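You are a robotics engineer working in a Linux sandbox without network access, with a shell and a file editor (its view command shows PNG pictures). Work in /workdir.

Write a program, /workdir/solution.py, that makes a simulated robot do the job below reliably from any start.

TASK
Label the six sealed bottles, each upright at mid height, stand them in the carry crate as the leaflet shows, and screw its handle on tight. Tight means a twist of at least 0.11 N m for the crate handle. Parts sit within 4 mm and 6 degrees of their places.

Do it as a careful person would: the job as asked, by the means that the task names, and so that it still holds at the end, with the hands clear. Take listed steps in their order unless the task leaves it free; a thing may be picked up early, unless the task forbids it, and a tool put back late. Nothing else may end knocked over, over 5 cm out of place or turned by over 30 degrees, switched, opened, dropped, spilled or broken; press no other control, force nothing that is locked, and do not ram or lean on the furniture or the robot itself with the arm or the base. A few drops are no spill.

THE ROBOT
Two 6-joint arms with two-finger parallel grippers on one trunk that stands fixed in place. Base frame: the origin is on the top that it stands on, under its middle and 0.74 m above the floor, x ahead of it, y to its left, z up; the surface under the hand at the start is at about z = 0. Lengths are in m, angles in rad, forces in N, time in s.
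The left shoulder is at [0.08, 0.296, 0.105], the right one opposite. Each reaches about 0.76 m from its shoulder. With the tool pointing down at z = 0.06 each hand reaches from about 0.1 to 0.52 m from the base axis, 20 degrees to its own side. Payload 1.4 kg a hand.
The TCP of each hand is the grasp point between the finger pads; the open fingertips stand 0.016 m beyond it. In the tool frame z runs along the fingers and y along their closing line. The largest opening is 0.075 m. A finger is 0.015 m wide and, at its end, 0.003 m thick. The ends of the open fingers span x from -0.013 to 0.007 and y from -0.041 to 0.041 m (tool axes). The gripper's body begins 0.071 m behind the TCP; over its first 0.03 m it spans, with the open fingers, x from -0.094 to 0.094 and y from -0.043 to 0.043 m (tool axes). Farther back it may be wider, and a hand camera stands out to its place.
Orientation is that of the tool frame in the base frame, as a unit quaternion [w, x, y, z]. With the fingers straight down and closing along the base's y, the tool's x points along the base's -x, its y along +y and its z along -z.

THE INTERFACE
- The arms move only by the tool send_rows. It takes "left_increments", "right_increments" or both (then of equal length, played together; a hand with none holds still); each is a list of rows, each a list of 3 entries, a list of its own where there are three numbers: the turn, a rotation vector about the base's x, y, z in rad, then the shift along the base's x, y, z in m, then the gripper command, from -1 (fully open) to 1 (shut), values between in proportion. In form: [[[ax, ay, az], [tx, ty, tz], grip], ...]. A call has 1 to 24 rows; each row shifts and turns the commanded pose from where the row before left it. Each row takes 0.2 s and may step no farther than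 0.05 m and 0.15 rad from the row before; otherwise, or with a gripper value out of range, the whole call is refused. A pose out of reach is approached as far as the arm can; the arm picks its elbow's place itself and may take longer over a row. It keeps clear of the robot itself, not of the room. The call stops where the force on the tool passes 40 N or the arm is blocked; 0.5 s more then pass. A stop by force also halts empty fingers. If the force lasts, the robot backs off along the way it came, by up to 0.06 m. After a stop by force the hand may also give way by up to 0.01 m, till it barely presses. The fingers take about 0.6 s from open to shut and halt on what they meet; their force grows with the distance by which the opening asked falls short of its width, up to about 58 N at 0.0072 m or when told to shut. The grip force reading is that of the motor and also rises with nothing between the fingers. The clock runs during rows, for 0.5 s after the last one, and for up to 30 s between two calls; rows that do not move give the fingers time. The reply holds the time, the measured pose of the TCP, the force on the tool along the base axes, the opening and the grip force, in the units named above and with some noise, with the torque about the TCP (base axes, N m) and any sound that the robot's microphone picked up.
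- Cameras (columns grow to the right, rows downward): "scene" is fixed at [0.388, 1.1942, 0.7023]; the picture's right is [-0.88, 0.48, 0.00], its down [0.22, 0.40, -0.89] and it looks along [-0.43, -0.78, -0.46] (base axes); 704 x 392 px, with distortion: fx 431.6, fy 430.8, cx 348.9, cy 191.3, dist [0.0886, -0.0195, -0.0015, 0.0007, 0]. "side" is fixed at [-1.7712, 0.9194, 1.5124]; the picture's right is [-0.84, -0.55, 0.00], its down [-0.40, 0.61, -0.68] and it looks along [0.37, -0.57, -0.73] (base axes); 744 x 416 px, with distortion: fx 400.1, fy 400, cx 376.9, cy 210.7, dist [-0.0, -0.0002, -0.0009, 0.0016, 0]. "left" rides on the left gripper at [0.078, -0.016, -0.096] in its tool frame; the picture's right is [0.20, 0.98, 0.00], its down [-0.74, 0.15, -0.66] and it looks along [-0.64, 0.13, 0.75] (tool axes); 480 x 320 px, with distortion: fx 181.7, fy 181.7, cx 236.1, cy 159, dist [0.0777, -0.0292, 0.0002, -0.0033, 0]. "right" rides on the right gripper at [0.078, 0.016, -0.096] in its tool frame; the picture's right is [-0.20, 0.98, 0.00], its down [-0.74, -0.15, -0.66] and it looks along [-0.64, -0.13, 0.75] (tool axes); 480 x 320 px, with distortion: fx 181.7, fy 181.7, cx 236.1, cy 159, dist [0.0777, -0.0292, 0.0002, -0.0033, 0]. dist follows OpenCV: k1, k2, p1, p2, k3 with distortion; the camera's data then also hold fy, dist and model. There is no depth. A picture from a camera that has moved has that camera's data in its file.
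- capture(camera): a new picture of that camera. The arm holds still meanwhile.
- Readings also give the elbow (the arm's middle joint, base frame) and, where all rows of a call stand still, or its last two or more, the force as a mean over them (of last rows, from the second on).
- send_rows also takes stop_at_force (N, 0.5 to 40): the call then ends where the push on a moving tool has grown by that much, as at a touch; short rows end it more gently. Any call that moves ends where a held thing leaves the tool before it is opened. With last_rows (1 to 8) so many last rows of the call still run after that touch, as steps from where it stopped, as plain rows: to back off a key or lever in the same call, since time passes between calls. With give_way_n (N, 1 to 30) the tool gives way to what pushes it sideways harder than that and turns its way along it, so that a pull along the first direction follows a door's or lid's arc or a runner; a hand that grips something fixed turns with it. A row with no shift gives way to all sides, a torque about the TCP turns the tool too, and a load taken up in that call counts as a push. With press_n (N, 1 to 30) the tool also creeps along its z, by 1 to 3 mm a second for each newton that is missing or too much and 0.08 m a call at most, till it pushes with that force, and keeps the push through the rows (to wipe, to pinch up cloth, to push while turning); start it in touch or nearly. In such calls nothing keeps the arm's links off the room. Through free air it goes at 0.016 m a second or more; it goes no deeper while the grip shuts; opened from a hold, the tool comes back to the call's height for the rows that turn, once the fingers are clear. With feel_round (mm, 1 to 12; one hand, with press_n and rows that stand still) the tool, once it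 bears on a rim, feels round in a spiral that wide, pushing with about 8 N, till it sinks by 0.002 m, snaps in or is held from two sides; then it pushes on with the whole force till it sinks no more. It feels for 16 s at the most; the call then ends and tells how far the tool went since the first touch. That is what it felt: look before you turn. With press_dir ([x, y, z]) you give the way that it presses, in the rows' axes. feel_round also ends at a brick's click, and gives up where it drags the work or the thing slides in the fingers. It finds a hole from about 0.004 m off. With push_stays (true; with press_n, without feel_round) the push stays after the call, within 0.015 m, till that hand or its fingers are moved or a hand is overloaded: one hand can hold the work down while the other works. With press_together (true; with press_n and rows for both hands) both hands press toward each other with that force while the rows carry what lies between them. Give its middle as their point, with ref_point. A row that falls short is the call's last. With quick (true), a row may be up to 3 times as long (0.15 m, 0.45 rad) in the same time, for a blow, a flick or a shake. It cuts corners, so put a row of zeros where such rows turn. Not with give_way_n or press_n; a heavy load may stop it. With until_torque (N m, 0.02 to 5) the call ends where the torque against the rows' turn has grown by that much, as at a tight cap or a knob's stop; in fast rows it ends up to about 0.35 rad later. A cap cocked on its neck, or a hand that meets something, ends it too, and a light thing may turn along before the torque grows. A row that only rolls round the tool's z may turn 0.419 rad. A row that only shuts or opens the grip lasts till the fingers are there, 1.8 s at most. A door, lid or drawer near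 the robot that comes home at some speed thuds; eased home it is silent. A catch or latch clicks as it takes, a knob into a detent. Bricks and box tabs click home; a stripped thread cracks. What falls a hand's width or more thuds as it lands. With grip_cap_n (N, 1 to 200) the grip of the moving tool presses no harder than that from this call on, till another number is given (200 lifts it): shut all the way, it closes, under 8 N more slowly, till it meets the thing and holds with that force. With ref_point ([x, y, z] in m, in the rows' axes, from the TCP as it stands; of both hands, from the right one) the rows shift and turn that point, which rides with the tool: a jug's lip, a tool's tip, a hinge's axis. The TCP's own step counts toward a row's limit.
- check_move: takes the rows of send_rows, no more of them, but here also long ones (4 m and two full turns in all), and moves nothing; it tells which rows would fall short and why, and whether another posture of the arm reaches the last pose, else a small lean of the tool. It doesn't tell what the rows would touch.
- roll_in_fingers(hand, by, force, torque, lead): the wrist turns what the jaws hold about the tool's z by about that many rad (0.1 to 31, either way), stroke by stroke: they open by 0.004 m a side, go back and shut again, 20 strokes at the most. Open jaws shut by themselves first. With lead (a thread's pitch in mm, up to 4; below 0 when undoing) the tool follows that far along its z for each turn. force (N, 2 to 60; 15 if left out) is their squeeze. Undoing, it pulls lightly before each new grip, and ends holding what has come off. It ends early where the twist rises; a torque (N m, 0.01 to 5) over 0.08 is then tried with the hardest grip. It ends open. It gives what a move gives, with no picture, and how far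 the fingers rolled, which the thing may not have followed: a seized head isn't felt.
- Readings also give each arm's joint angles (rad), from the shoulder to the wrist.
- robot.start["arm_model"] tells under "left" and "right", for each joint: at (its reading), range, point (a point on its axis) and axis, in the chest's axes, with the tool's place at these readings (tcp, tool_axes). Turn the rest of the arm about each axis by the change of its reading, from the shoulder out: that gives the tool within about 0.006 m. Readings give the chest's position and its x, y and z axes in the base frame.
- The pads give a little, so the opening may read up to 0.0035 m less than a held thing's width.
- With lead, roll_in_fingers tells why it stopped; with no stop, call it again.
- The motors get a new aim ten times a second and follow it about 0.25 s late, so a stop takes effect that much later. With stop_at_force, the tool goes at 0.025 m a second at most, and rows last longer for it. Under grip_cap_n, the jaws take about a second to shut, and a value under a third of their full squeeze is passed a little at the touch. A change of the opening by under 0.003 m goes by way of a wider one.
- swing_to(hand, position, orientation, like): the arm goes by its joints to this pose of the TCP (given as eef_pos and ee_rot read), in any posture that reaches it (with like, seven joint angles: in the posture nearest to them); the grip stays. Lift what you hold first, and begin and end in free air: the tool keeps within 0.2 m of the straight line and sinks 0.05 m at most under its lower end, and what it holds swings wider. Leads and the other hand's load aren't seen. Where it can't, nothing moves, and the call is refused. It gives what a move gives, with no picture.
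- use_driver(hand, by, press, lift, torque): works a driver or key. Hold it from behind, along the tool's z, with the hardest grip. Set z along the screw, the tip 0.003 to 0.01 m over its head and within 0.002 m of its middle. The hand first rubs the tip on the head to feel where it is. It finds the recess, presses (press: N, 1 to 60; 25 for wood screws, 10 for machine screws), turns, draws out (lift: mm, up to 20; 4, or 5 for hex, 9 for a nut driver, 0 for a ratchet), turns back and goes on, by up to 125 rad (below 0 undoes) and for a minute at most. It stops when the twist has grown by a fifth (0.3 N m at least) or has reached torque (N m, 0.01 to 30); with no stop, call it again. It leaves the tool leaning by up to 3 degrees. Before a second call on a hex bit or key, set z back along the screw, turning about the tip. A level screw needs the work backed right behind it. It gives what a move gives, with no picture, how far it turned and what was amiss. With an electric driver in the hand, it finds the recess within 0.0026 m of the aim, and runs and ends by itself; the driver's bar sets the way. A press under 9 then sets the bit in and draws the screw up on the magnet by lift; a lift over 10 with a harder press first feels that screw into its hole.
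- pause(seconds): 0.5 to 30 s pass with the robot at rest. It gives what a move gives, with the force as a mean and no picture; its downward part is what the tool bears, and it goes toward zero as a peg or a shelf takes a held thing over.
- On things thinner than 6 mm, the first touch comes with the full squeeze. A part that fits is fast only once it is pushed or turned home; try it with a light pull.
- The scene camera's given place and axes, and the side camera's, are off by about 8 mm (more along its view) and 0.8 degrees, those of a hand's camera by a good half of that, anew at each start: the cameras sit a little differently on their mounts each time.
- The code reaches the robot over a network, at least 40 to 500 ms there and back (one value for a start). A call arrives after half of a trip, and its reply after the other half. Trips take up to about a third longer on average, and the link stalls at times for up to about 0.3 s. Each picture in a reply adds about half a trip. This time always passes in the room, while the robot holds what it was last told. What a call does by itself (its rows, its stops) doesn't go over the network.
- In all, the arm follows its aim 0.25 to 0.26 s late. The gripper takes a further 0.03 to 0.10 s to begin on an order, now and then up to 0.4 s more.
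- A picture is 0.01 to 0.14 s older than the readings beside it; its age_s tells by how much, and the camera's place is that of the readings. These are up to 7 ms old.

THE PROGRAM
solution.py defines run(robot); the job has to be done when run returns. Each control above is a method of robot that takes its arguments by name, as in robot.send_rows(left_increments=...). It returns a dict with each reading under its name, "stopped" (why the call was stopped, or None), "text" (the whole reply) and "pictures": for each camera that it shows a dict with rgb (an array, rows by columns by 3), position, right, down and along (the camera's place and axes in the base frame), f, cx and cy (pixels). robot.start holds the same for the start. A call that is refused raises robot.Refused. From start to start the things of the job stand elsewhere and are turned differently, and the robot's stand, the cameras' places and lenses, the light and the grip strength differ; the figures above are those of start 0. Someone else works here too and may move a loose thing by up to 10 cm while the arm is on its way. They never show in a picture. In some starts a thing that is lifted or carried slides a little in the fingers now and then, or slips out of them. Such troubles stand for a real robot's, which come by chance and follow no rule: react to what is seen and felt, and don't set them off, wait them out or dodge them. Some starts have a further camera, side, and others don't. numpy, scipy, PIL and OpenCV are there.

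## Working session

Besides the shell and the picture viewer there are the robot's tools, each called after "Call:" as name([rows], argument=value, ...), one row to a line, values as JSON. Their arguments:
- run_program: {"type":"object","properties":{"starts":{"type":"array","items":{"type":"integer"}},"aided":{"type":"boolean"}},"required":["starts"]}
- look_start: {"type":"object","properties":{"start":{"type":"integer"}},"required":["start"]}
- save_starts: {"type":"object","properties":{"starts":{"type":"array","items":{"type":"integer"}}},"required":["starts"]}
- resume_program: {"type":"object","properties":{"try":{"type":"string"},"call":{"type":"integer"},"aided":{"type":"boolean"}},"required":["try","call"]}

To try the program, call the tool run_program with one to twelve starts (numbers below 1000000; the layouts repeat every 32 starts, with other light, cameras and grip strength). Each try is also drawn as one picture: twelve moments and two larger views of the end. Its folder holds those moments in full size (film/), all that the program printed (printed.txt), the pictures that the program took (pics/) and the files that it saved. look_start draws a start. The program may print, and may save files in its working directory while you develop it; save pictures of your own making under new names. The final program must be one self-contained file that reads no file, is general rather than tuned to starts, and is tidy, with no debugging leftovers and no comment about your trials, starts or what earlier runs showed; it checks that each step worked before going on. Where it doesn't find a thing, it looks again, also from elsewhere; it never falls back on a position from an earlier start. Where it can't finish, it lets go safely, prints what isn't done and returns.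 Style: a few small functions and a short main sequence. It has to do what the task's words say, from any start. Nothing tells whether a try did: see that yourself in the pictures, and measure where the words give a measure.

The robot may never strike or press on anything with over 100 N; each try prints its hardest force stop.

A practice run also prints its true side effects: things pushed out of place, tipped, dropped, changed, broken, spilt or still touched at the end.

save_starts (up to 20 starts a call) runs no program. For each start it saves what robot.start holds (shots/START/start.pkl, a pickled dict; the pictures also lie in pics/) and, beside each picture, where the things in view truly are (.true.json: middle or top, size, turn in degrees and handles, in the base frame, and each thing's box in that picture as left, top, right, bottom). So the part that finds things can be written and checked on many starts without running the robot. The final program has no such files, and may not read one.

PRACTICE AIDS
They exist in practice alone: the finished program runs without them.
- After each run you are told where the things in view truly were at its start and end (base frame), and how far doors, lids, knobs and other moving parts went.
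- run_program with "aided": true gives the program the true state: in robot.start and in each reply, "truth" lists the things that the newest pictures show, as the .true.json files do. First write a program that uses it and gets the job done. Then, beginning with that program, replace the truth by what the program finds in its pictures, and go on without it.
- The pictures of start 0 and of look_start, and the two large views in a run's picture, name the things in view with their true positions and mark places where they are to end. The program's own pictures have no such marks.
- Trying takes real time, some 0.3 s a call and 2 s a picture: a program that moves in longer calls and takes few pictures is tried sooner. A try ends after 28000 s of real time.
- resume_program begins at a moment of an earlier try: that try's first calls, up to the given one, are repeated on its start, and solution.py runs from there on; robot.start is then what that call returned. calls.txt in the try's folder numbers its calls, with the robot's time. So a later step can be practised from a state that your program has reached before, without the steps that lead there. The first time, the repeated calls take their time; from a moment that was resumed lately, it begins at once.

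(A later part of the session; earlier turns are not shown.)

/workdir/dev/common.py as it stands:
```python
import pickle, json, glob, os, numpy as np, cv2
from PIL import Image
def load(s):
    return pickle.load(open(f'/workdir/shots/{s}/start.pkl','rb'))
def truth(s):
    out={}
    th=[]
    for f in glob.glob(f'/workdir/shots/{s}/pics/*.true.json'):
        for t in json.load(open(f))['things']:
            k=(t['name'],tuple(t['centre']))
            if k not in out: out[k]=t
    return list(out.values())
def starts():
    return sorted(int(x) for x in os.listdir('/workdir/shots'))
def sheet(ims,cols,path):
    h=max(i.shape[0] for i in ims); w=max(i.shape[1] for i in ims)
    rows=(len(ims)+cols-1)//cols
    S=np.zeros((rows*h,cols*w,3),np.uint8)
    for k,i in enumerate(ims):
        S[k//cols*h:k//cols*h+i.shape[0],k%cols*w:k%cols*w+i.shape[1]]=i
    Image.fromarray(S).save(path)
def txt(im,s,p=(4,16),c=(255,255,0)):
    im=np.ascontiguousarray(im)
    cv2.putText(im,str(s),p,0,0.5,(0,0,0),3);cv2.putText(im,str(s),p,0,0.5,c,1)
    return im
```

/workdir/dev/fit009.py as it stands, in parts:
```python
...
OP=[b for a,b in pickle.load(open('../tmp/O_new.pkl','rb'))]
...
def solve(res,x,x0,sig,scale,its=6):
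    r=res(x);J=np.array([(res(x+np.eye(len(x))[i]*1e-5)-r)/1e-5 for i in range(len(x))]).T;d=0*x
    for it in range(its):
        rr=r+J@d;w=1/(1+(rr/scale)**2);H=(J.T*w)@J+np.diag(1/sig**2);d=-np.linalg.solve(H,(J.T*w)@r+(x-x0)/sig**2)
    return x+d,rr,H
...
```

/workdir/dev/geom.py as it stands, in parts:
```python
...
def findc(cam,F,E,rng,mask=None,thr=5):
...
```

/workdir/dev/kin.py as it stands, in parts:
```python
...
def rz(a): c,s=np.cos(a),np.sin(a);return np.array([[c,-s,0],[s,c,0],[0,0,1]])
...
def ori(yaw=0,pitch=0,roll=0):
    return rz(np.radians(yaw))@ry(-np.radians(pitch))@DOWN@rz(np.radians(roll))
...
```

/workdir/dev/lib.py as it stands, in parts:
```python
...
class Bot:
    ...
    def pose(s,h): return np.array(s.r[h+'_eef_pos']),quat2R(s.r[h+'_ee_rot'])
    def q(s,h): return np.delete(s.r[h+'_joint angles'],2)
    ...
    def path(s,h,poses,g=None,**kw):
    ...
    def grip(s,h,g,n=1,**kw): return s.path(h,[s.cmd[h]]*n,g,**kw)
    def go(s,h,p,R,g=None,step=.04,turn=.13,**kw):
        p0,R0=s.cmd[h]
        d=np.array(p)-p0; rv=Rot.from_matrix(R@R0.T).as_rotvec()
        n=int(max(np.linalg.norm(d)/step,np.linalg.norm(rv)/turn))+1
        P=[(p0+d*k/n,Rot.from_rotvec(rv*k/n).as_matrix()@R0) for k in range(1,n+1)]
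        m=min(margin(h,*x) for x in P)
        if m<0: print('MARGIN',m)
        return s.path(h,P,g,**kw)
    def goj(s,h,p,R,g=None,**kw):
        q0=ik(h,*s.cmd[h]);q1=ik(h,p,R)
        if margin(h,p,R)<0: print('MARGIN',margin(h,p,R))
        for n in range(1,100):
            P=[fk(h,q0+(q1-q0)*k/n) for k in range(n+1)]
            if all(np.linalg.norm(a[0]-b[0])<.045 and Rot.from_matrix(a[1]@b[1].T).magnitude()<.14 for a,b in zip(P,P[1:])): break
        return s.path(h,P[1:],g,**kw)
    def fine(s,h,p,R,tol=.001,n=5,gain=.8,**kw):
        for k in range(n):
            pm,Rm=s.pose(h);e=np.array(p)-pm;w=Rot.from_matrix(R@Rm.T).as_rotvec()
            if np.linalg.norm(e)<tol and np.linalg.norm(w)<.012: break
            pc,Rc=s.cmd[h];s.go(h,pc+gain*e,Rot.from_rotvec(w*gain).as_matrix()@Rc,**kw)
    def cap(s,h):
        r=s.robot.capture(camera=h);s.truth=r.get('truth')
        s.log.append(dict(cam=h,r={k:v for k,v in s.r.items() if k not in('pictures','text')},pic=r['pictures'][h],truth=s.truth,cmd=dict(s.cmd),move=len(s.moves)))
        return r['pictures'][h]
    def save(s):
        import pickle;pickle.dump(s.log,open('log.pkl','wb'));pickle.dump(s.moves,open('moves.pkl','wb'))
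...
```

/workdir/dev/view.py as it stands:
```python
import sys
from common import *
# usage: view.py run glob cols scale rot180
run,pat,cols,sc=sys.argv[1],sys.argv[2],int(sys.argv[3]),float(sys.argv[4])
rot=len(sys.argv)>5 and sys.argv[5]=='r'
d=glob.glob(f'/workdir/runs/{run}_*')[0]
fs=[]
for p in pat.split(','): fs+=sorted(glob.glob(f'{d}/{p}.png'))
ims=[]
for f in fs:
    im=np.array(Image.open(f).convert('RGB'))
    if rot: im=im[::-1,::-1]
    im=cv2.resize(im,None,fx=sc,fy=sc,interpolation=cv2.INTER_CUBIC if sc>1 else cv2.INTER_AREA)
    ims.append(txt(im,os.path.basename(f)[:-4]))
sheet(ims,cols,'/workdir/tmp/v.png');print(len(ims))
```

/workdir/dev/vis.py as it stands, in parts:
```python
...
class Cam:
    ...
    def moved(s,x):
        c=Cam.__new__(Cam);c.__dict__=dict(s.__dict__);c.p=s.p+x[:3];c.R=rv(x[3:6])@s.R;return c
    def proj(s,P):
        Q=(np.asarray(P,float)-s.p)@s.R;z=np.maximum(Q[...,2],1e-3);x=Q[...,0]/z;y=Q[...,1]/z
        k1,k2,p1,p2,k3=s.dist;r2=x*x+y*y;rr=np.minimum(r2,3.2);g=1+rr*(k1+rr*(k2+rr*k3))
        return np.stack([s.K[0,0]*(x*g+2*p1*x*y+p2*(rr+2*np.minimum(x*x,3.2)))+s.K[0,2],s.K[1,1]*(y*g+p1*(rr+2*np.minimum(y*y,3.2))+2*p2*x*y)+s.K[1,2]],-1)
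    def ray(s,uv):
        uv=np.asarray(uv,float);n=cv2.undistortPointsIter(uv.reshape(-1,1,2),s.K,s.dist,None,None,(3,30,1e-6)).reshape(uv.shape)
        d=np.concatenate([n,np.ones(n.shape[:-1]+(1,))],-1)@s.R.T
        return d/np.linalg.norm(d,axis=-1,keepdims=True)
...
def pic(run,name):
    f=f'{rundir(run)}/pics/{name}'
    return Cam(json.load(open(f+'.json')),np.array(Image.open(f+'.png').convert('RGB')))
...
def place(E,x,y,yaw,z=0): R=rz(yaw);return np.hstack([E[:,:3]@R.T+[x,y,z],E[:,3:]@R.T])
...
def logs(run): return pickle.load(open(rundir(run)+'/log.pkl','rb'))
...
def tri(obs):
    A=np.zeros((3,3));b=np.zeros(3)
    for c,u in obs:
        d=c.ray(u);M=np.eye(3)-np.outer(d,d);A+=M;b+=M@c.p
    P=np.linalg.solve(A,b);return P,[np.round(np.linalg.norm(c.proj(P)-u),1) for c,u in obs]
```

Call:
run_program(starts=[0], aided=true)

```text
start 0: the program ran to its end; ended at 31 s after 25 calls; force stops 0; side effects: six handle is still touched; picture: runs/010_start0/film.png
truly, at the start (base frame, m): carry crate middle [0.377, 0.058, 0.031], turned -92.0 degrees; sealed bottle middle [0.188, 0.19, 0.079], turned -57.0 degrees; sticky label middle [0.18, -0.088, 0.042], turned -173.0 degrees; sealed bottle middle [0.275, 0.202, 0.079], turned 50.0 degrees; sticky label middle [0.186, -0.143, 0.042], turned -173.0 degrees; sealed bottle middle [0.456, 0.264, 0.079], turned 102.0 degrees; sticky label middle [0.193, -0.198, 0.042], turned -173.0 degrees; sealed bottle middle [0.009, 0.148, 0.079], turned 95.0 degrees; sticky label middle [0.245, -0.081, 0.042], turned -173.0 degrees; sealed bottle middle [0.284, 0.363, 0.079], turned 7.0 degrees; sticky label middle [0.252, -0.135, 0.042], turned -173.0 degrees; sealed bottle middle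 [0.46, 0.366, 0.079], turned 98.0 degrees; crate handle middle [0.394, -0.15, 0.088], turned -59.0 degrees; funnel lid middle [0.386, -0.363, 0.013], turned -90.0 degrees; funnel lid middle [0.298, -0.363, 0.013], turned -90.0 degrees; filling funnel middle [0.386, -0.453, 0.041], turned -90.0 degrees
truly, at the end (base frame, m): carry crate middle [0.377, 0.058, 0.031], turned -92.0 degrees; sealed bottle middle [0.188, 0.19, 0.079], turned -57.0 degrees; sticky label middle [0.18, -0.088, 0.042], turned -173.0 degrees; sealed bottle middle [0.275, 0.202, 0.079], turned 50.0 degrees; sticky label middle [0.186, -0.143, 0.042], turned -173.0 degrees; sealed bottle middle [0.456, 0.264, 0.079], turned 102.0 degrees; sticky label middle [0.193, -0.198, 0.042], turned -173.0 degrees; sealed bottle middle [0.009, 0.148, 0.079], turned 95.0 degrees; sticky label middle [0.245, -0.081, 0.042], turned -173.0 degrees; sealed bottle middle [0.284, 0.363, 0.079], turned 7.0 degrees; sticky label middle [0.252, -0.135, 0.042], turned -173.0 degrees; sealed bottle middle [0.46, 0.366, 0.079], turned 98.0 degrees; sticky label middle [0.258, -0.19, 0.042], turned -173.0 degrees; crate handle middle [0.381, 0.063, 0.155], turned 0.0 degrees; filling funnel middle [0.21, -0.453, 0.041], turned -90.0 degrees; filling funnel middle [0.298, -0.453, 0.041], turned -90.0 degrees
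7.6 [ 0.3429 -0.1289  0.4596] e [-2.5  2.1  8.1] [-1.2 -1.   0.1] F [0.2, -1.0, 2.4] M [0.0, 0.04, -0.06] gap 0.0751 0.0  
  t9.9 [ 0.3747 -0.1168  0.1961] e [ 1.8 -1.9 10.4] [-1.2 -1.6 -0.1] F [1.7, -2.1, 2.1] M [0.02, -0.03, 0.0] gap 0.0751 0.1  
  t10.8 [ 0.3735 -0.1155  0.1877] e [ 2.  -2.1 10.4] [-1.2 -1.6 -0.1] F [0.6, -0.9, 1.7] M [0.02, 0.0, -0.03] gap 0.0751 0.1  
  t11.8 [ 0.3727 -0.1147  0.1855] e [ 1.7 -1.8  9.8] [-1.1 -1.6 -0.1] F [-2.0, 1.7, -0.8] M [-0.05, -0.08, 0.06] gap 0.0751 0.1  
   TRUTH crate handle [0.394, -0.15, 0.088] -59.0 0 [0.01, 0.166]
  t13.2 [ 0.3905 -0.1424  0.1483] e [-1.6  5.6  1.3] [ 0.4  0.3 -0. ] F [-2.5, 3.2, -2.2] M [0.03, 0.04, -0.03] gap 0.0751 0.0  
  t14.2 [ 0.3937 -0.1509  0.1571] e [-1.2  3.2  3.1] [-0.2 -0.1 -0.4] F [-3.6, 4.3, -1.3] M [-0.01, -0.02, 0.0] gap 0.0751 0.0  
  t15.1 [ 0.3941 -0.1524  0.158 ] e [-1.   0.9  4.1] [-0.6 -0.6 -0.6] F [-1.8, 2.3, -1.0] M [-0.03, -0.05, -0.03] gap 0.0751 0.1  
  t16.1 [ 0.3948 -0.1516  0.1584] e [-0.2 -0.2  5.3] [-0.8 -0.9 -0.3] F [-0.8, -0.1, 0.7] M [0.01, -0.06, -0.02] gap 0.0751 0.0  
  t17.0 [ 0.3938 -0.1498  0.1565] e [-0.6  0.3  4.5] [-0.4 -0.7 -0.1] F [-1.6, 1.9, -0.7] M [-0.03, -0.02, 0.0] gap 0.0751 0.0  
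   TRUTH crate handle [0.394, -0.15, 0.088] -59.0 0 [0.01, 0.166]
  t20.2 [ 0.3937 -0.15    0.1564] e [-0.7  0.1  4.4] [-0.5 -0.6 -0.1] F [-0.6, 1.5, 0.4] M [0.05, -0.01, -0.03] gap 0.0151 37.0  
   TRUTH crate handle [0.396, -0.147, 0.088] -58.0 1 [0.01, 0.167]
  t21.9 [ 0.3935 -0.1477  0.1987] e [-0.9  2.4  1.7] [-0.4 -0.5 -0. ] F [-2.6, 2.9, -2.7] M [-0.06, -0.06, 0.0] gap 0.0151 37.0  
   TRUTH crate handle [0.396, -0.146, 0.13] -58.0 1 [0.052, 0.209]
  t25.2 [0.3756 0.0513 0.2218] e [-1.4 -6.7 -5.2] [ 0.3  0.6 -1.1] F [0.9, -4.2, 2.4] M [-0.02, 0.0, -0.04] gap 0.0151 36.1  
  t26.1 [0.3767 0.0579 0.223 ] e [-1.4 -5.5 -4.2] [ 0.4  0.9 -0.9] F [0.4, -1.7, 1.5] M [0.01, 0.03, 0.0] gap 0.0154 36.8  
  t27.3 [0.3754 0.0595 0.2204] e [-3.  -3.9 -6. ] [ 0.7  1.  -0.8] F [3.1, -3.7, 1.7] M [0.01, 0.06, -0.11] gap 0.0154 36.6  
  t28.2 [0.3759 0.06   0.22  ] e [-3.7 -2.2 -7.6] [ 1.   1.3 -0.6] F [0.3, -1.4, -0.6] M [0.01, 0.04, -0.02] gap 0.0154 36.6  
  t29.1 [0.3768 0.0595 0.2208] e [-3.7 -1.1 -8.4] [ 1.1  1.3 -0.3] F [0.8, -0.8, 0.4] M [-0.02, 0.05, 0.0] gap 0.0154 36.5  
  t30.1 [0.3769 0.0594 0.2209] e [-3.8 -0.  -9.3] [ 1.1  1.4 -0.1] F [-0.1, 0.9, -1.3] M [0.02, 0.05, -0.03] gap 0.0154 36.0  
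   TRUTH crate handle [0.381, 0.063, 0.155] 0.0 6 [0.074, 0.235]
```

```bash
cd /workdir/dev; ls ../runs/010_start0/pics; python3 view.py 010 'pics/0[0-9][1-9]_left,pics/0[1-9]0_left,pics/02*_right,pics/02*_scene' 3 1.3 r
```

```text
000_left.json
000_left.png
000_right.json
000_right.png
000_scene.json
000_scene.png
000_side.json
000_side.png
007_left.json
007_left.png
014_left.json
014_left.png
017_left.json
017_left.png
019_left.json
019_left.png
027_left.json
027_left.png
028_scene.json
028_scene.png
029_right.json
029_right.png
7
```

View /workdir/tmp/v.png

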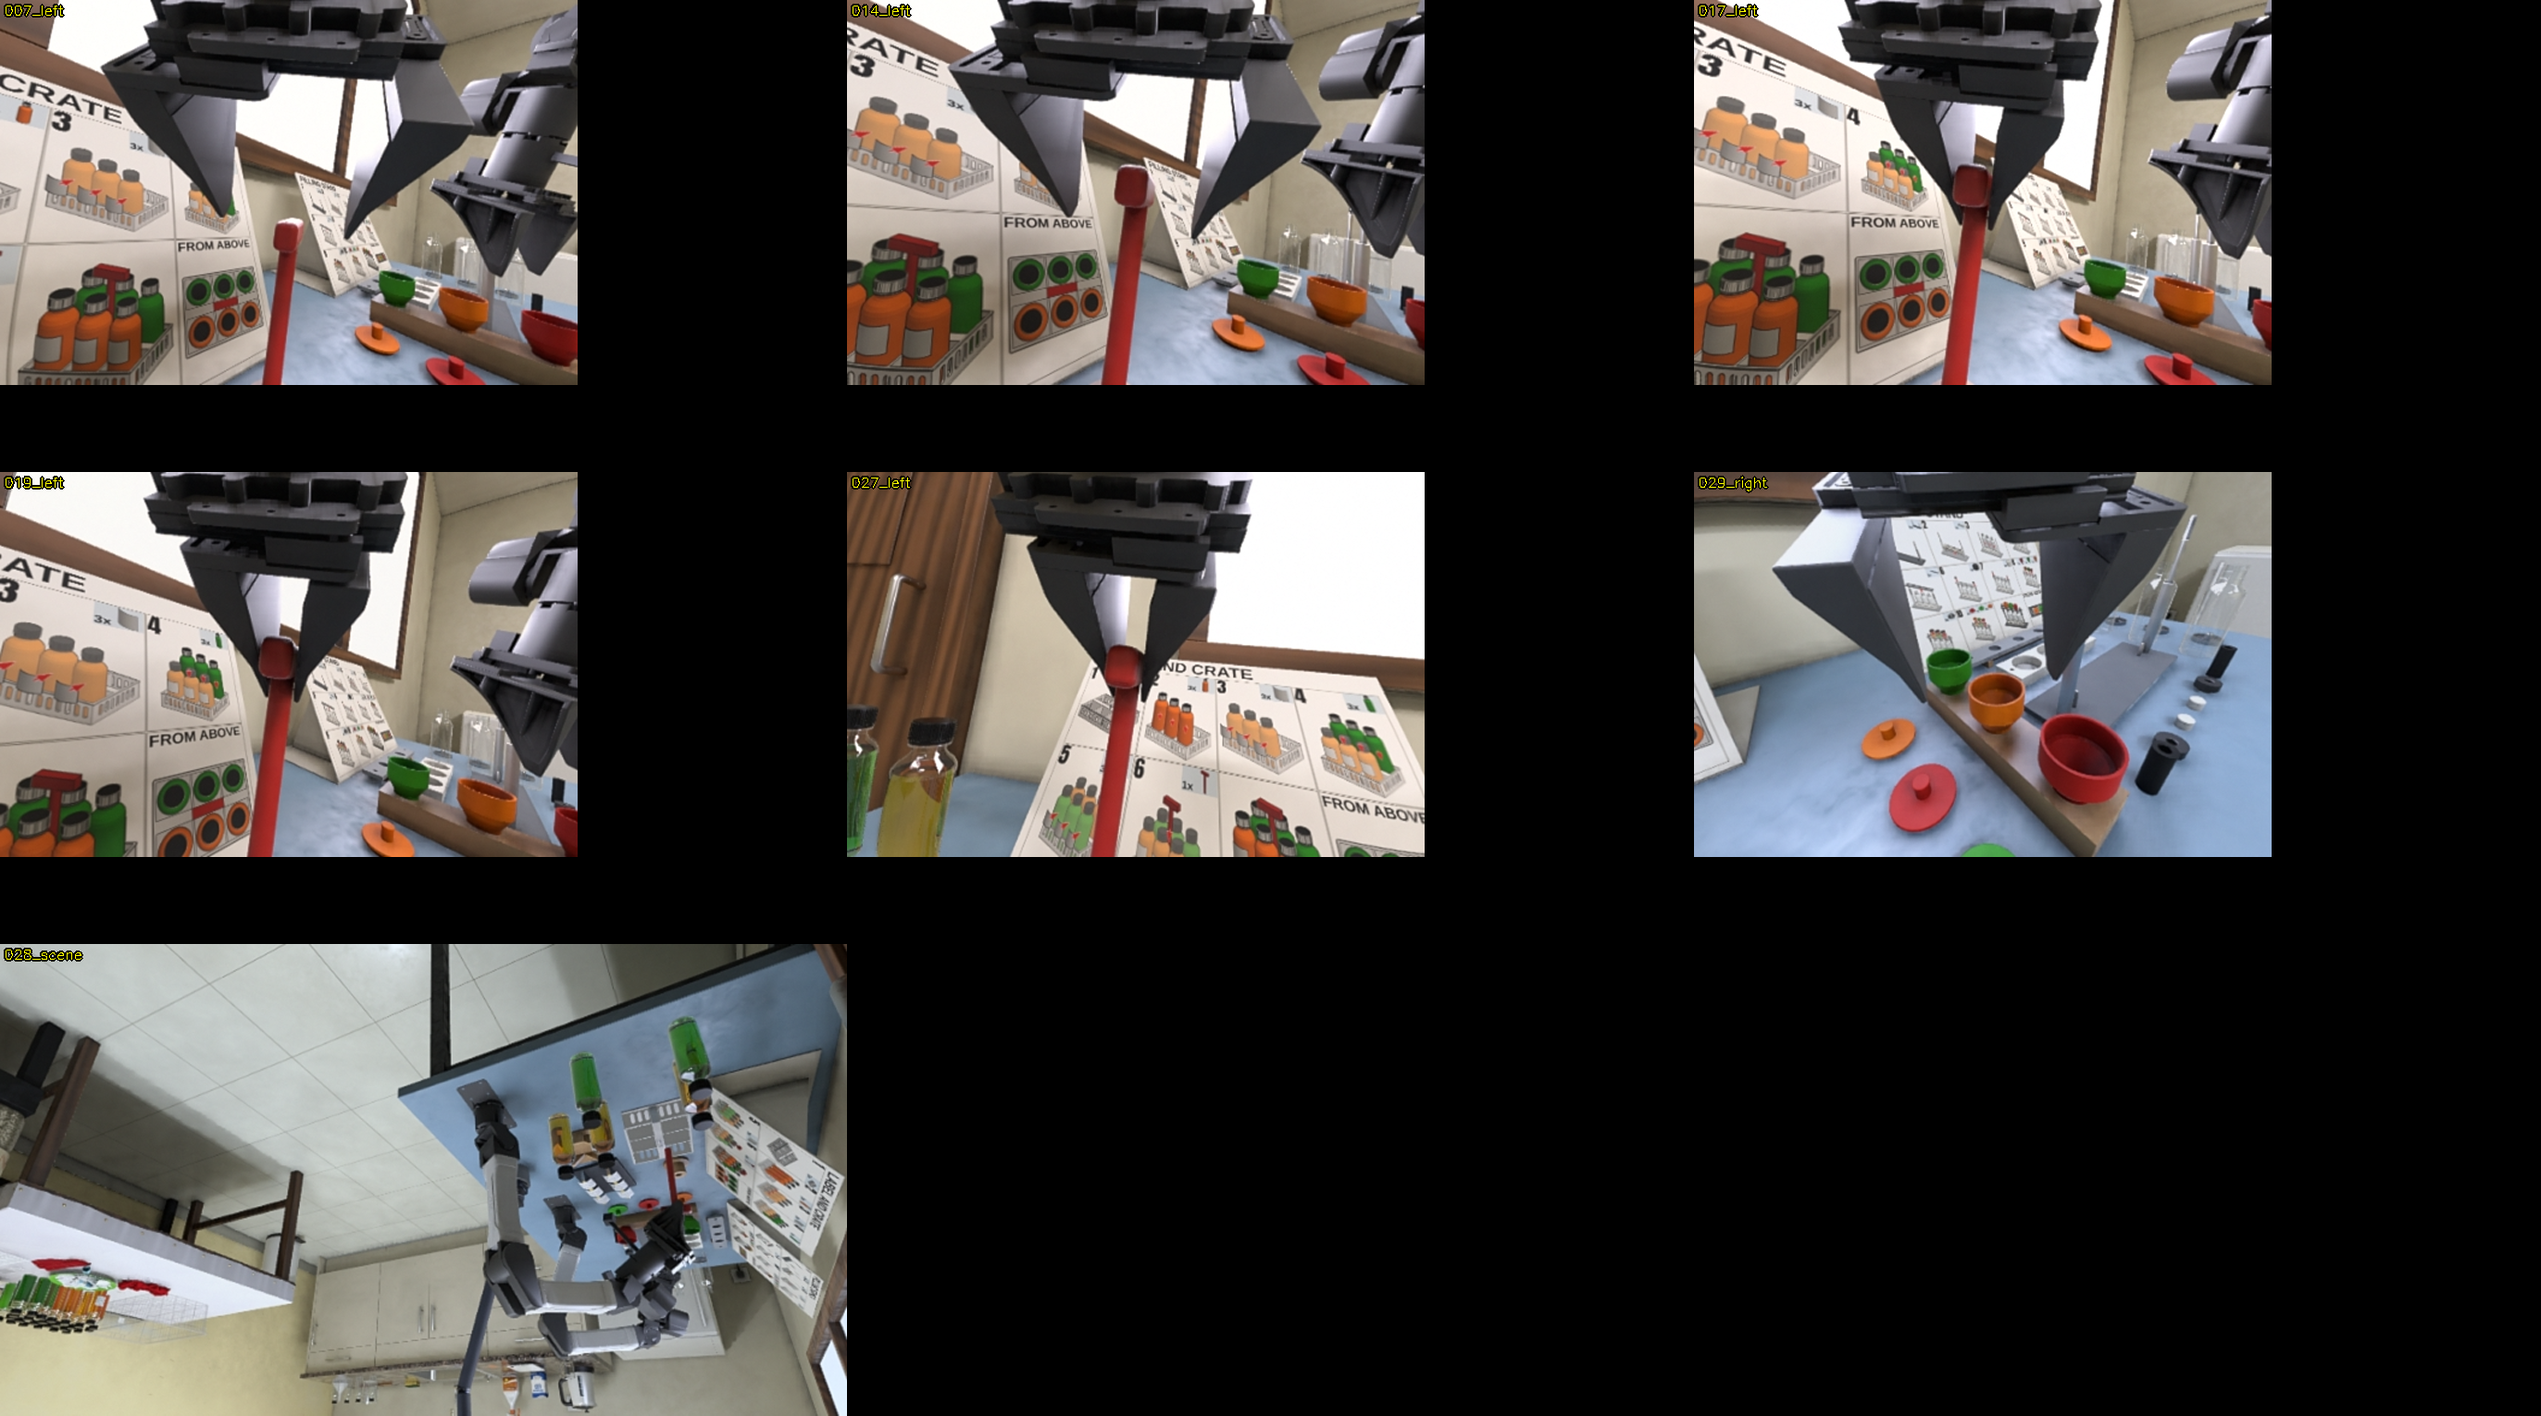

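```bash
cd /workdir/dev; python3 - <<'E'
from vis import *
from scipy.optimize import least_squares
# rectify the leaflet: virtual camera looking square at the panel
ims=[]
for run,n,u in [('010','007_left',(385,55)),('010','014_left',(420,75))]:
    c=pic(run,n);d=c.ray(np.array(u,float))
    for yaw,lean in[(0,35)]:
        N=np.array([np.cos(np.radians(lean)),0,-np.sin(np.radians(lean))]);X=np.array([0,-1,0.]);Y=np.cross(N,X)
        P0=c.p+d*(.1/(d@N));g=np.mgrid[-400:400,-400:400]*.00014
        P=P0+g[1][...,None]*X+g[0][...,None]*Y
        ims.append(cv2.remap(c.rgb,c.proj(P).astype(np.float32),None,cv2.INTER_CUBIC))
sheet(ims,2,'../tmp/v.png')
E
```

```text
(no output)
```

View /workdir/tmp/v.png

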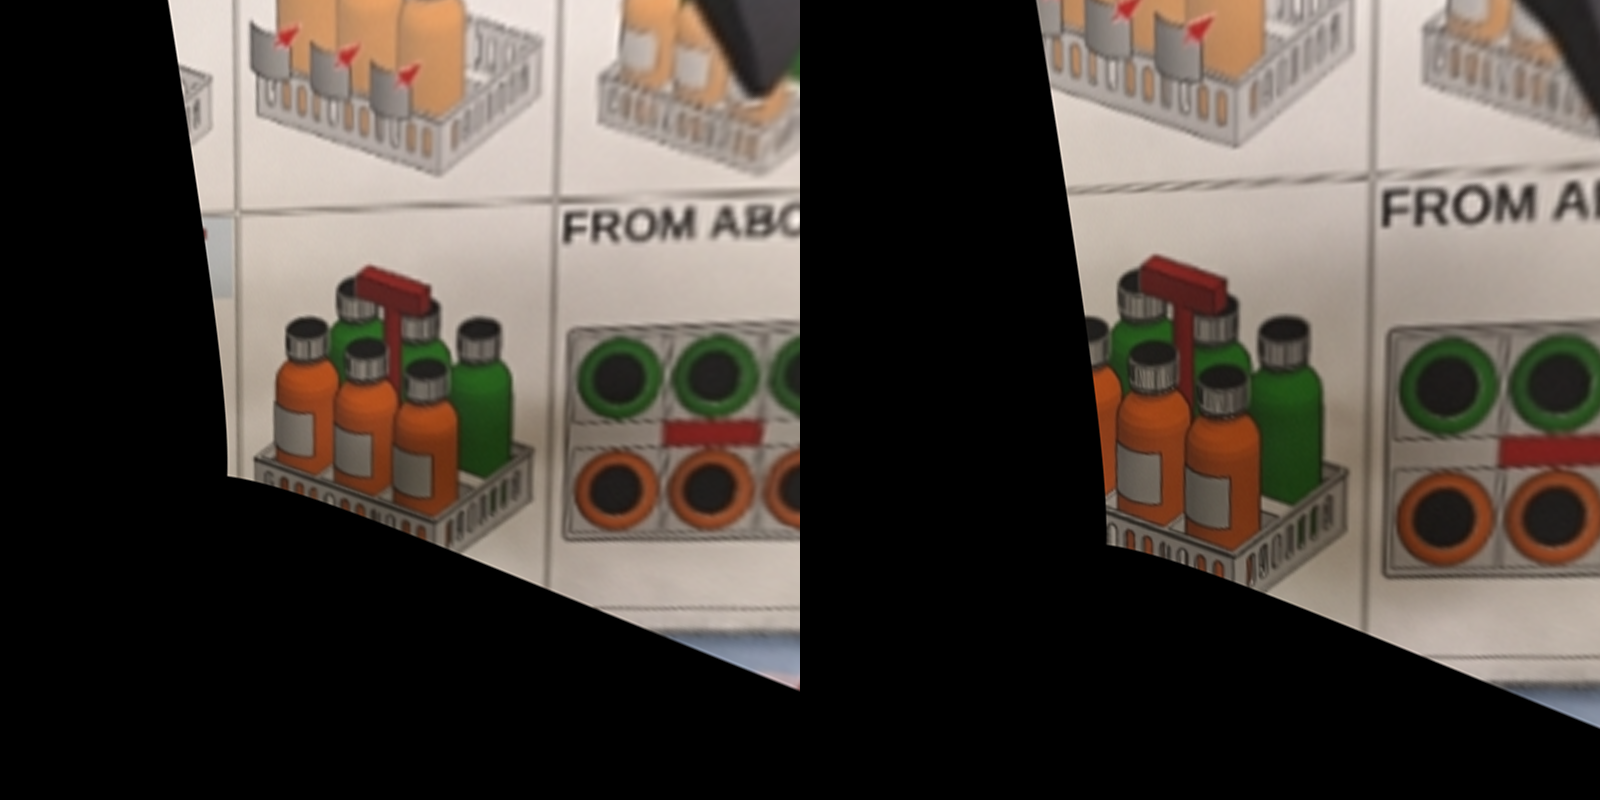

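```bash
cd /workdir; cat runs/010_start0/calls.txt | tr '\n' ';'; cd dev; python3 - <<'E'
from vis import *
a=pic('010','007_left');b=pic('010','014_left');c=pic('006','003_left')
print(tri([(a,np.array([479-112/1.3*1.066,319-280/1.3*1.066])),(b,np.array([479-(925-859)/1.3*1.066,319-247/1.3*1.066])),(c,np.array([479-643/2,319-408/2]))]))
E
cd ..; cat > solution.py <<'E'
import sys; sys.path.insert(0,'/workdir/dev')
from lib import *
L='left'
def tr(b,name,h=L):
    b.cap(h);o=[t for t in b.truth if t['name']==name]
    for t in o: print('   TRUTH',name,t['centre'],t['yaw'],t['tilt'],t['foot_top_z'])
    return o
def run(robot):
    b=Bot(robot);b.g[L]=1
    R=ori(-59,55)
    b.go(L,b.cmd[L][0]+[0,0,.03],ori(-59,60),step=.015);tr(b,'crate handle')
    b.go(L,[.385,-.05,.24],ori(-35,55),step=.02);tr(b,'crate handle')
    R=ori(-20,55);S=np.array([.377,.058,.157+.06])
    b.go(L,S+[0,0,.02],R,step=.02);tr(b,'crate handle')
    b.fine(L,S+[0,0,.005],R);tr(b,'crate handle')
    b.goj('right',[.27,-.12,.12],ori(50,35));tr(b,'crate handle','right')
    b.save()
E
```

```text
1 1.8 s send_rows;2 7.6 s send_rows;3 9.9 s send_rows;4 10.8 s send_rows;5 11.8 s send_rows;6 12.0 s capture;7 13.2 s send_rows;8 14.2 s send_rows;9 15.1 s send_rows;10 16.1 s send_rows;11 17.0 s send_rows;12 17.2 s capture;13 20.2 s send_rows;14 20.5 s capture;15 21.9 s send_rows;16 22.2 s capture;17 25.2 s send_rows;18 26.1 s send_rows;19 27.3 s send_rows;20 28.2 s send_rows;21 29.1 s send_rows;22 30.1 s send_rows;23 30.3 s capture;24 30.7 s capture;25 31.0 s capture;(array([ 0.5291, -0.0855,  0.1031]), [np.float64(4.7), np.float64(2.6), np.float64(2.2)])
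```

Call:
resume_program(try="010_start0", call=15, aided=true)

```text
start 0: the program ran to its end; ended at 36 s after 14 calls; force stops 0; side effects: six handle is still touched; picture: runs/011_start0/film.png
truly, at the start (base frame, m): carry crate middle [0.377, 0.058, 0.031], turned -92.0 degrees; sealed bottle middle [0.188, 0.19, 0.079], turned -57.0 degrees; sticky label middle [0.18, -0.088, 0.042], turned -173.0 degrees; sealed bottle middle [0.275, 0.202, 0.079], turned 50.0 degrees; sticky label middle [0.186, -0.143, 0.042], turned -173.0 degrees; sealed bottle middle [0.456, 0.264, 0.079], turned 102.0 degrees; sticky label middle [0.193, -0.198, 0.042], turned -173.0 degrees; sealed bottle middle [0.009, 0.148, 0.079], turned 95.0 degrees; sticky label middle [0.245, -0.081, 0.042], turned -173.0 degrees; sealed bottle middle [0.284, 0.363, 0.079], turned 7.0 degrees; sticky label middle [0.252, -0.135, 0.042], turned -173.0 degrees; sealed bottle middle [0.46, 0.366, 0.079], turned 98.0 degrees; crate handle middle [0.394, -0.15, 0.088], turned -59.0 degrees; funnel lid middle [0.386, -0.363, 0.013], turned -90.0 degrees; funnel lid middle [0.298, -0.363, 0.013], turned -90.0 degrees; filling funnel middle [0.386, -0.453, 0.041], turned -90.0 degrees
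truly, at the end (base frame, m): carry crate middle [0.377, 0.058, 0.031], turned -92.0 degrees; sealed bottle middle [0.188, 0.19, 0.079], turned -57.0 degrees; sticky label middle [0.18, -0.088, 0.042], turned -173.0 degrees; sealed bottle middle [0.275, 0.202, 0.079], turned 50.0 degrees; sticky label middle [0.186, -0.143, 0.042], turned -173.0 degrees; sealed bottle middle [0.456, 0.264, 0.079], turned 102.0 degrees; sticky label middle [0.193, -0.198, 0.042], turned -173.0 degrees; sealed bottle middle [0.009, 0.148, 0.079], turned 95.0 degrees; sticky label middle [0.245, -0.081, 0.042], turned -173.0 degrees; sealed bottle middle [0.284, 0.363, 0.079], turned 7.0 degrees; sticky label middle [0.252, -0.135, 0.042], turned -173.0 degrees; sealed bottle middle [0.46, 0.366, 0.079], turned 98.0 degrees; sticky label middle [0.258, -0.19, 0.042], turned -173.0 degrees; crate handle middle [0.381, 0.062, 0.153], turned -20.0 degrees; label rack middle [0.219, -0.139, 0.023], turned -83.0 degrees; handle stand middle [0.395, -0.147, 0.02], turned -58.0 degrees
  t23.0 [ 0.3951 -0.1505  0.2132] e [  1.3  -2.7 -15.3] [2.1 1.6 0. ] F [2.7, -4.5, 1.7] M [0.06, 0.03, 0.01] gap 0.0152 37.0  
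   TRUTH crate handle [0.398, -0.152, 0.145] -59.0 4 [0.065, 0.224]
  t25.1 [ 0.3857 -0.0588  0.2342] e [ 0.7 -8.8 -5.8] [ 0.5  0.5 -1.1] F [2.0, -4.0, 2.0] M [-0.01, 0.02, -0.05] gap 0.0152 36.8  
   TRUTH crate handle [0.388, -0.057, 0.163] -36.0 3 [0.084, 0.243]
  t27.3 [0.3775 0.0503 0.2334] e [ 0.5 -7.7 -3.6] [ 0.4  0.7 -1. ] F [1.9, -1.5, 0.3] M [-0.02, -0.04, 0.02] gap 0.0152 36.6  
   TRUTH crate handle [0.38, 0.053, 0.165] -21.0 4 [0.085, 0.244]
  t28.6 [0.3741 0.0585 0.2213] e [-2.5 -5.7 -6.6] [ 1.1  1.2 -0.7] F [1.5, -1.6, 1.5] M [0.06, 0.05, -0.09] gap 0.0152 36.1  
  t29.5 [0.3771 0.0591 0.2228] e [-1.8 -4.7 -5.6] [ 1.2  1.3 -0.4] F [1.9, -3.8, 2.5] M [0.08, 0.08, 0.03] gap 0.0152 36.5  
  t30.4 [0.3779 0.0599 0.2217] e [-0.9 -3.  -6.1] [ 1.2  1.3 -0. ] F [1.1, -2.1, 0.8] M [0.06, 0.01, 0.04] gap 0.0152 36.2  
  t31.4 [0.3779 0.0593 0.2212] e [-0.2 -2.1 -6.8] [1.1 1.2 0.1] F [2.2, -1.5, 1.0] M [0.02, 0.04, 0.02] gap 0.0152 36.7  
  t32.3 [0.377  0.0581 0.2213] e [-0.4 -2.2 -7.4] [1.1 1.1 0.2] F [0.8, -0.8, 0.3] M [0.02, 0.02, -0.01] gap 0.0152 37.0  
   TRUTH crate handle [0.381, 0.062, 0.153] -20.0 4 [0.073, 0.233]
  t35.7 [ 0.27   -0.121   0.1232] e [-0.  -1.   3.2] [ 0.5 -0.3 -0.3] F [-0.3, -0.2, 2.6] M [-0.03, 0.08, 0.02] gap 0.0749 0.1  
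   TRUTH crate handle [0.381, 0.062, 0.153] -20.0 4 [0.073, 0.233]
```

```bash
cd /workdir/dev; python3 view.py 011 'pics/0[1-9]*_right' 1 3 r; cat ../runs/011_start0/calls.txt | tail -4
```

```text
1
26 32.3 s send_rows
27 32.6 s capture
28 35.7 s send_rows
29 35.9 s capture
```

View /workdir/tmp/v.png

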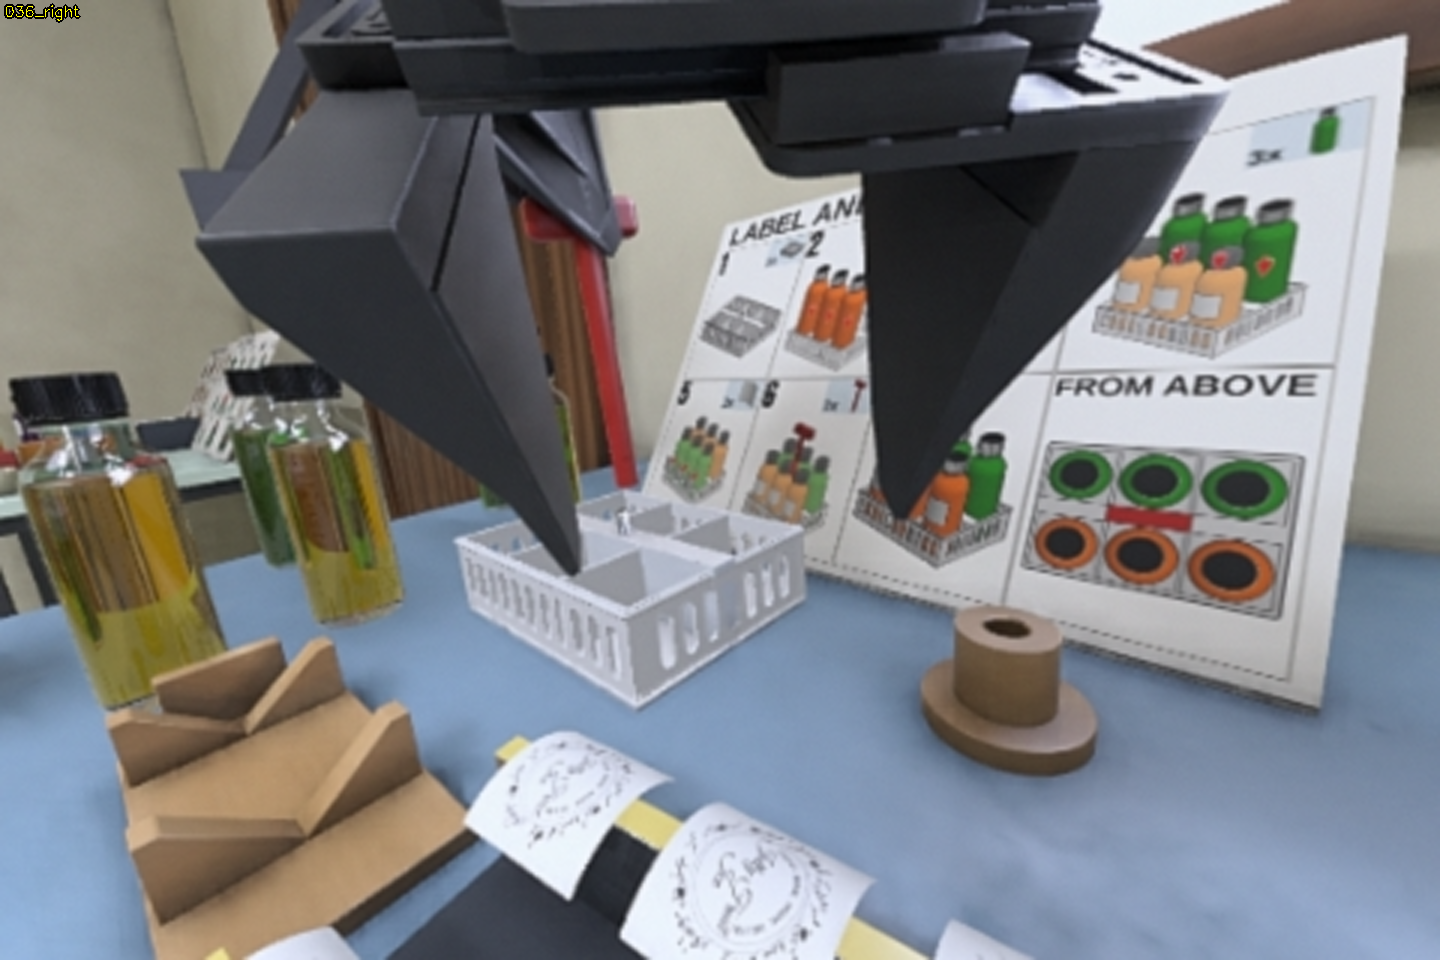

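```bash
cd /workdir/dev; python3 - <<'E'
from fit009 import *
L=logs('011');l=L[-1];c=Cam(l['pic']);c.F=cv2.GaussianBlur(c.rgb.astype(np.float32),(0,0),.6)
W=[]
for f,p,q in[(crate,OP[0],[.377,.058,np.radians(-92)]),(rack,OP[1],[.219,-.139,np.radians(-173)]),(cradle,OP[2],[.203,.045,np.radians(-90)])]:
    E,v=f(p,rz(-q[2])@(c.p-[q[0],q[1],0]));W.append(place(E[v],*q))
W=np.vstack(W);bb=None
for init in [np.zeros(6)]+[s*.04*np.eye(6)[k] for k in(3,4,5) for s in(1,-1)]:
    x=init
    for rng in(12,9,6,4,3,2,1.5):
        e,n,ok=findc(c.moved(x),c.F,W,rng,None,6)
        x,rr,H=solve(lambda x:((c.moved(x).proj(W[ok,:3])-e[ok])*n[ok]).sum(1),x,0*x,np.array([.01]*3+[.05]*3),max(.4,rng*.2))
    sc=(abs(rr)<.5).sum()
    if bb is None or sc>bb[0]: bb=(sc,x,len(rr))
print(bb);c=c.moved(bb[1])
R=c.rgb.astype(float);red=(R[...,0]>1.6*R[...,1])&(R[...,0]>60)
for v in(160,180,200,220,235):
    u=np.where(red[v,255:295])[0]+255;d=c.ray(np.array([u.mean(),v]));t=((np.array([.381,.062])-c.p[:2])@d[:2])/(d[:2]@d[:2]);print(v,len(u),c.p+t*d,np.degrees(np.arctan2(d[1],d[0])))
print(l['r']['left_joint angles'])
E
```

```text
(np.int64(337), array([ 0.0027,  0.0064, -0.0033, -0.0514, -0.0326, -0.0061]), 395)
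160 7 [0.3835 0.06   0.0769] 51.89001606558762
180 9 [0.3813 0.0618 0.1132] 52.400245138366515
200 9 [0.3792 0.0634 0.1472] 52.864986629804385
220 9 [0.3785 0.0639 0.179 ] 53.009587978849346
235 8 [0.3778 0.0644 0.2014] 53.174900356402254
[0.763, -0.133, 0.0, 1.82, 0.534, 1.909, 0.25]
```

```bash
cd /workdir; cat > solution.py <<'E'
import sys; sys.path.insert(0,'/workdir/dev')
from lib import *
L='left'
def tr(b,name,h=L):
    b.cap(h);o=[t for t in b.truth if t['name'] in name]
    for t in o: print('   TRUTH',t['name'],t['centre'],t['yaw'],t['tilt'],t['foot_top_z'])
    return o
N=('crate handle','carry crate')
def run(robot):
    b=Bot(robot);b.g[L]=1
    p,R=b.pose(L);R=Rot.from_rotvec(np.radians(3.2)*np.array([np.sin(np.radians(38)),np.cos(np.radians(38)),0])).as_matrix()@R
    p=p+[-.001,-.005,-.004];b.fine(L,p,R);tr(b,N,'right')
    r=b.go(L,b.cmd[L][0]+[0,0,-.025],b.cmd[L][1],step=.003,stop_at_force=5);tr(b,N,'right')
    r=b.grip(L,1,3,press_n=5,feel_round=5,press_dir=[0,0,-1]);print(r['text']);tr(b,N,'right')
    b.save()
E
```

```text
(no output)
```

Call:
resume_program(try="011_start0", call=28, aided=true)

```text
start 0: the program ran to its end; ended at 62 s after 9 calls; force stops 0; side effects: six handle is still touched; picture: runs/012_start0/film.png
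truly, at the start (base frame, m): carry crate middle [0.377, 0.058, 0.031], turned -92.0 degrees; sealed bottle middle [0.188, 0.19, 0.079], turned -57.0 degrees; sticky label middle [0.18, -0.088, 0.042], turned -173.0 degrees; sealed bottle middle [0.275, 0.202, 0.079], turned 50.0 degrees; sticky label middle [0.186, -0.143, 0.042], turned -173.0 degrees; sealed bottle middle [0.456, 0.264, 0.079], turned 102.0 degrees; sticky label middle [0.193, -0.198, 0.042], turned -173.0 degrees; sealed bottle middle [0.009, 0.148, 0.079], turned 95.0 degrees; sticky label middle [0.245, -0.081, 0.042], turned -173.0 degrees; sealed bottle middle [0.284, 0.363, 0.079], turned 7.0 degrees; sticky label middle [0.252, -0.135, 0.042], turned -173.0 degrees; sealed bottle middle [0.46, 0.366, 0.079], turned 98.0 degrees; crate handle middle [0.394, -0.15, 0.088], turned -59.0 degrees; funnel lid middle [0.386, -0.363, 0.013], turned -90.0 degrees; funnel lid middle [0.298, -0.363, 0.013], turned -90.0 degrees; filling funnel middle [0.386, -0.453, 0.041], turned -90.0 degrees
truly, at the end (base frame, m): carry crate middle [0.383, 0.048, 0.033], turned -86.0 degrees; sealed bottle middle [0.188, 0.19, 0.079], turned -57.0 degrees; sticky label middle [0.18, -0.088, 0.042], turned -173.0 degrees; sealed bottle middle [0.275, 0.202, 0.079], turned 50.0 degrees; sticky label middle [0.186, -0.143, 0.042], turned -173.0 degrees; sealed bottle middle [0.456, 0.264, 0.079], turned 102.0 degrees; sticky label middle [0.193, -0.198, 0.042], turned -173.0 degrees; sealed bottle middle [0.009, 0.148, 0.079], turned 95.0 degrees; sticky label middle [0.245, -0.081, 0.042], turned -173.0 degrees; sealed bottle middle [0.284, 0.363, 0.079], turned 7.0 degrees; sticky label middle [0.252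, -0.135, 0.042], turned -173.0 degrees; sealed bottle middle [0.46, 0.366, 0.079], turned 98.0 degrees; sticky label middle [0.258, -0.19, 0.042], turned -173.0 degrees; crate handle middle [0.384, 0.05, 0.132], turned -24.0 degrees; label rack middle [0.219, -0.139, 0.023], turned -83.0 degrees; handle stand middle [0.395, -0.147, 0.02], turned -58.0 degrees
  t36.5 [0.3755 0.0565 0.2222] e [-0.3  2.   3.7] [-0.9 -1.1 -0.2] F [-1.9, 1.8, -2.0] M [-0.01, -0.02, 0.0] gap 0.0152 36.7  
  t37.4 [0.3777 0.0542 0.2178] e [1.8 2.1 2.9] [-1.  -1.2 -0.4] F [-2.0, 3.0, -1.6] M [-0.01, -0.02, -0.01] gap 0.0152 36.3  
  t38.4 [0.375  0.0522 0.2175] e [0.8 0.7 2.7] [-0.9 -1.  -0.5] F [-0.9, 2.2, -2.1] M [-0.06, -0.02, -0.02] gap 0.0152 37.0  
  t39.3 [0.3754 0.0527 0.2176] e [0.7 0.1 2.6] [-0.8 -1.  -0.5] F [-0.3, 1.0, -0.9] M [-0.06, -0.04, -0.02] gap 0.0152 36.7  
   TRUTH carry crate [0.377, 0.058, 0.031] -92.0 0 [0.0, 0.062]
   TRUTH crate handle [0.375, 0.058, 0.154] -20.0 2 [0.075, 0.232]
  t42.0 [0.3763 0.0506 0.2028] e [ 1.6 -2.  12.8] [-1.2 -1.  -0.6] F [-1.0, -0.5, -0.5] M [-0.06, -0.03, 0.02] gap 0.0152 37.1 stopped in row 8 (left hand): the force on the tool changed by as much as was asked; the commanded pose now lies on the row's line, as far along as the tool got ["stopped in row 8 (left hand): the force on the tool changed by as much as was asked; the commanded pose now lies on the row's line, as far along as the tool got"]
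   TRUTH carry crate [0.377, 0.058, 0.031] -92.0 0 [0.0, 0.062]
   TRUTH crate handle [0.377, 0.056, 0.138] -19.0 2 [0.06, 0.217]
  t61.1 [0.3863 0.0494 0.194 ] e [10.  -1.2 -8.8] [-6.5 -5.9 -3.7] F [-1.8, -2.2, 5.5] M [0.23, -0.07, -0.03] gap 0.0153 35.8  ['the left tool went since the first touch: [0.0066, -0.0019, -0.0009]']
clock: 61.1
left_eef_pos: [0.3863, 0.0494, 0.194]
left_ee_rot: [0.483, 0.165, 0.85, -0.127]
left_ft_force: [-1.8, -2.2, 5.5]
left_mean force: [0.12, 0.71, 6.08]
left_moment: [0.23, -0.07, -0.03]
left_finger_gap: 0.0153
left_gripper_force: 35.8
left_joint angles: [0.731, -0.162, 0.0, 2.021, 0.257, 1.815, 0.209]
left_elbow: [0.0425, 0.3151, 0.3651]
right_eef_pos: [0.271, -0.1224, 0.1233]
right_ee_rot: [0.279, -0.399, 0.864, 0.128]
right_ft_force: [-0.3, 0.3, -0.4]
right_mean force: [0.1, -0.12, 0.09]
right_moment: [0.0, 0.0, 0.04]
right_finger_gap: 0.0749
right_gripper_force: 0.0
right_joint angles: [0.654, -0.384, 0.0, 2.217, 0.698, 1.45, -0.173]
right_elbow: [-0.0057, -0.347, 0.3492]
left joints allow a turn about the tool's z of: [2.269, -1.92]
the left tool went since the first touch: [0.0066, -0.0019, -0.0009]
chest position: [-0.0001, -0.0, 0.1049]
chest axes: [[1.0, 0.0, 0.0001], [0.0, 1.0, 0.0], [-0.0001, 0.0, 1.0]]
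   TRUTH carry crate [0.383, 0.048, 0.033] -86.0 1 [0.0, 0.066]
   TRUTH crate handle [0.384, 0.05, 0.132] -24.0 1 [0.054, 0.21]
```

```bash
cd /workdir
tail -9 runs/012_start0/calls.txt; cat > solution.py <<'E'
import sys; sys.path.insert(0,'/workdir/dev')
from lib import *
L='left'
def tr(b,name,h=L):
    b.cap(h);o=[t for t in b.truth if t['name'] in name]
    print('   TRUTH',[(t['name'][-6:],t['centre'],t['yaw'],t['tilt'],t['foot_top_z']) for t in o])
    return o
N=('crate handle','carry crate')
def turn(b,deg,dz=0,**kw):
    p,R=b.cmd[L];return b.go(L,p+[0,0,dz],rz(np.radians(deg))@R,turn=.08,**kw)
def run(robot):
    b=Bot(robot);b.g[L]=1
    for k in range(3):
        b.go(L,b.cmd[L][0]+[0,0,-.006],b.cmd[L][1],step=.003);tr(b,N,'right')
    for k in range(3):
        turn(b,-20);tr(b,N,'right')
    b.save()
E
```

```text
29 36.5 s send_rows
30 37.4 s send_rows
31 38.4 s send_rows
32 39.3 s send_rows
33 39.6 s capture
34 42.0 s send_rows
35 42.4 s capture
36 61.1 s send_rows
37 61.3 s capture
```

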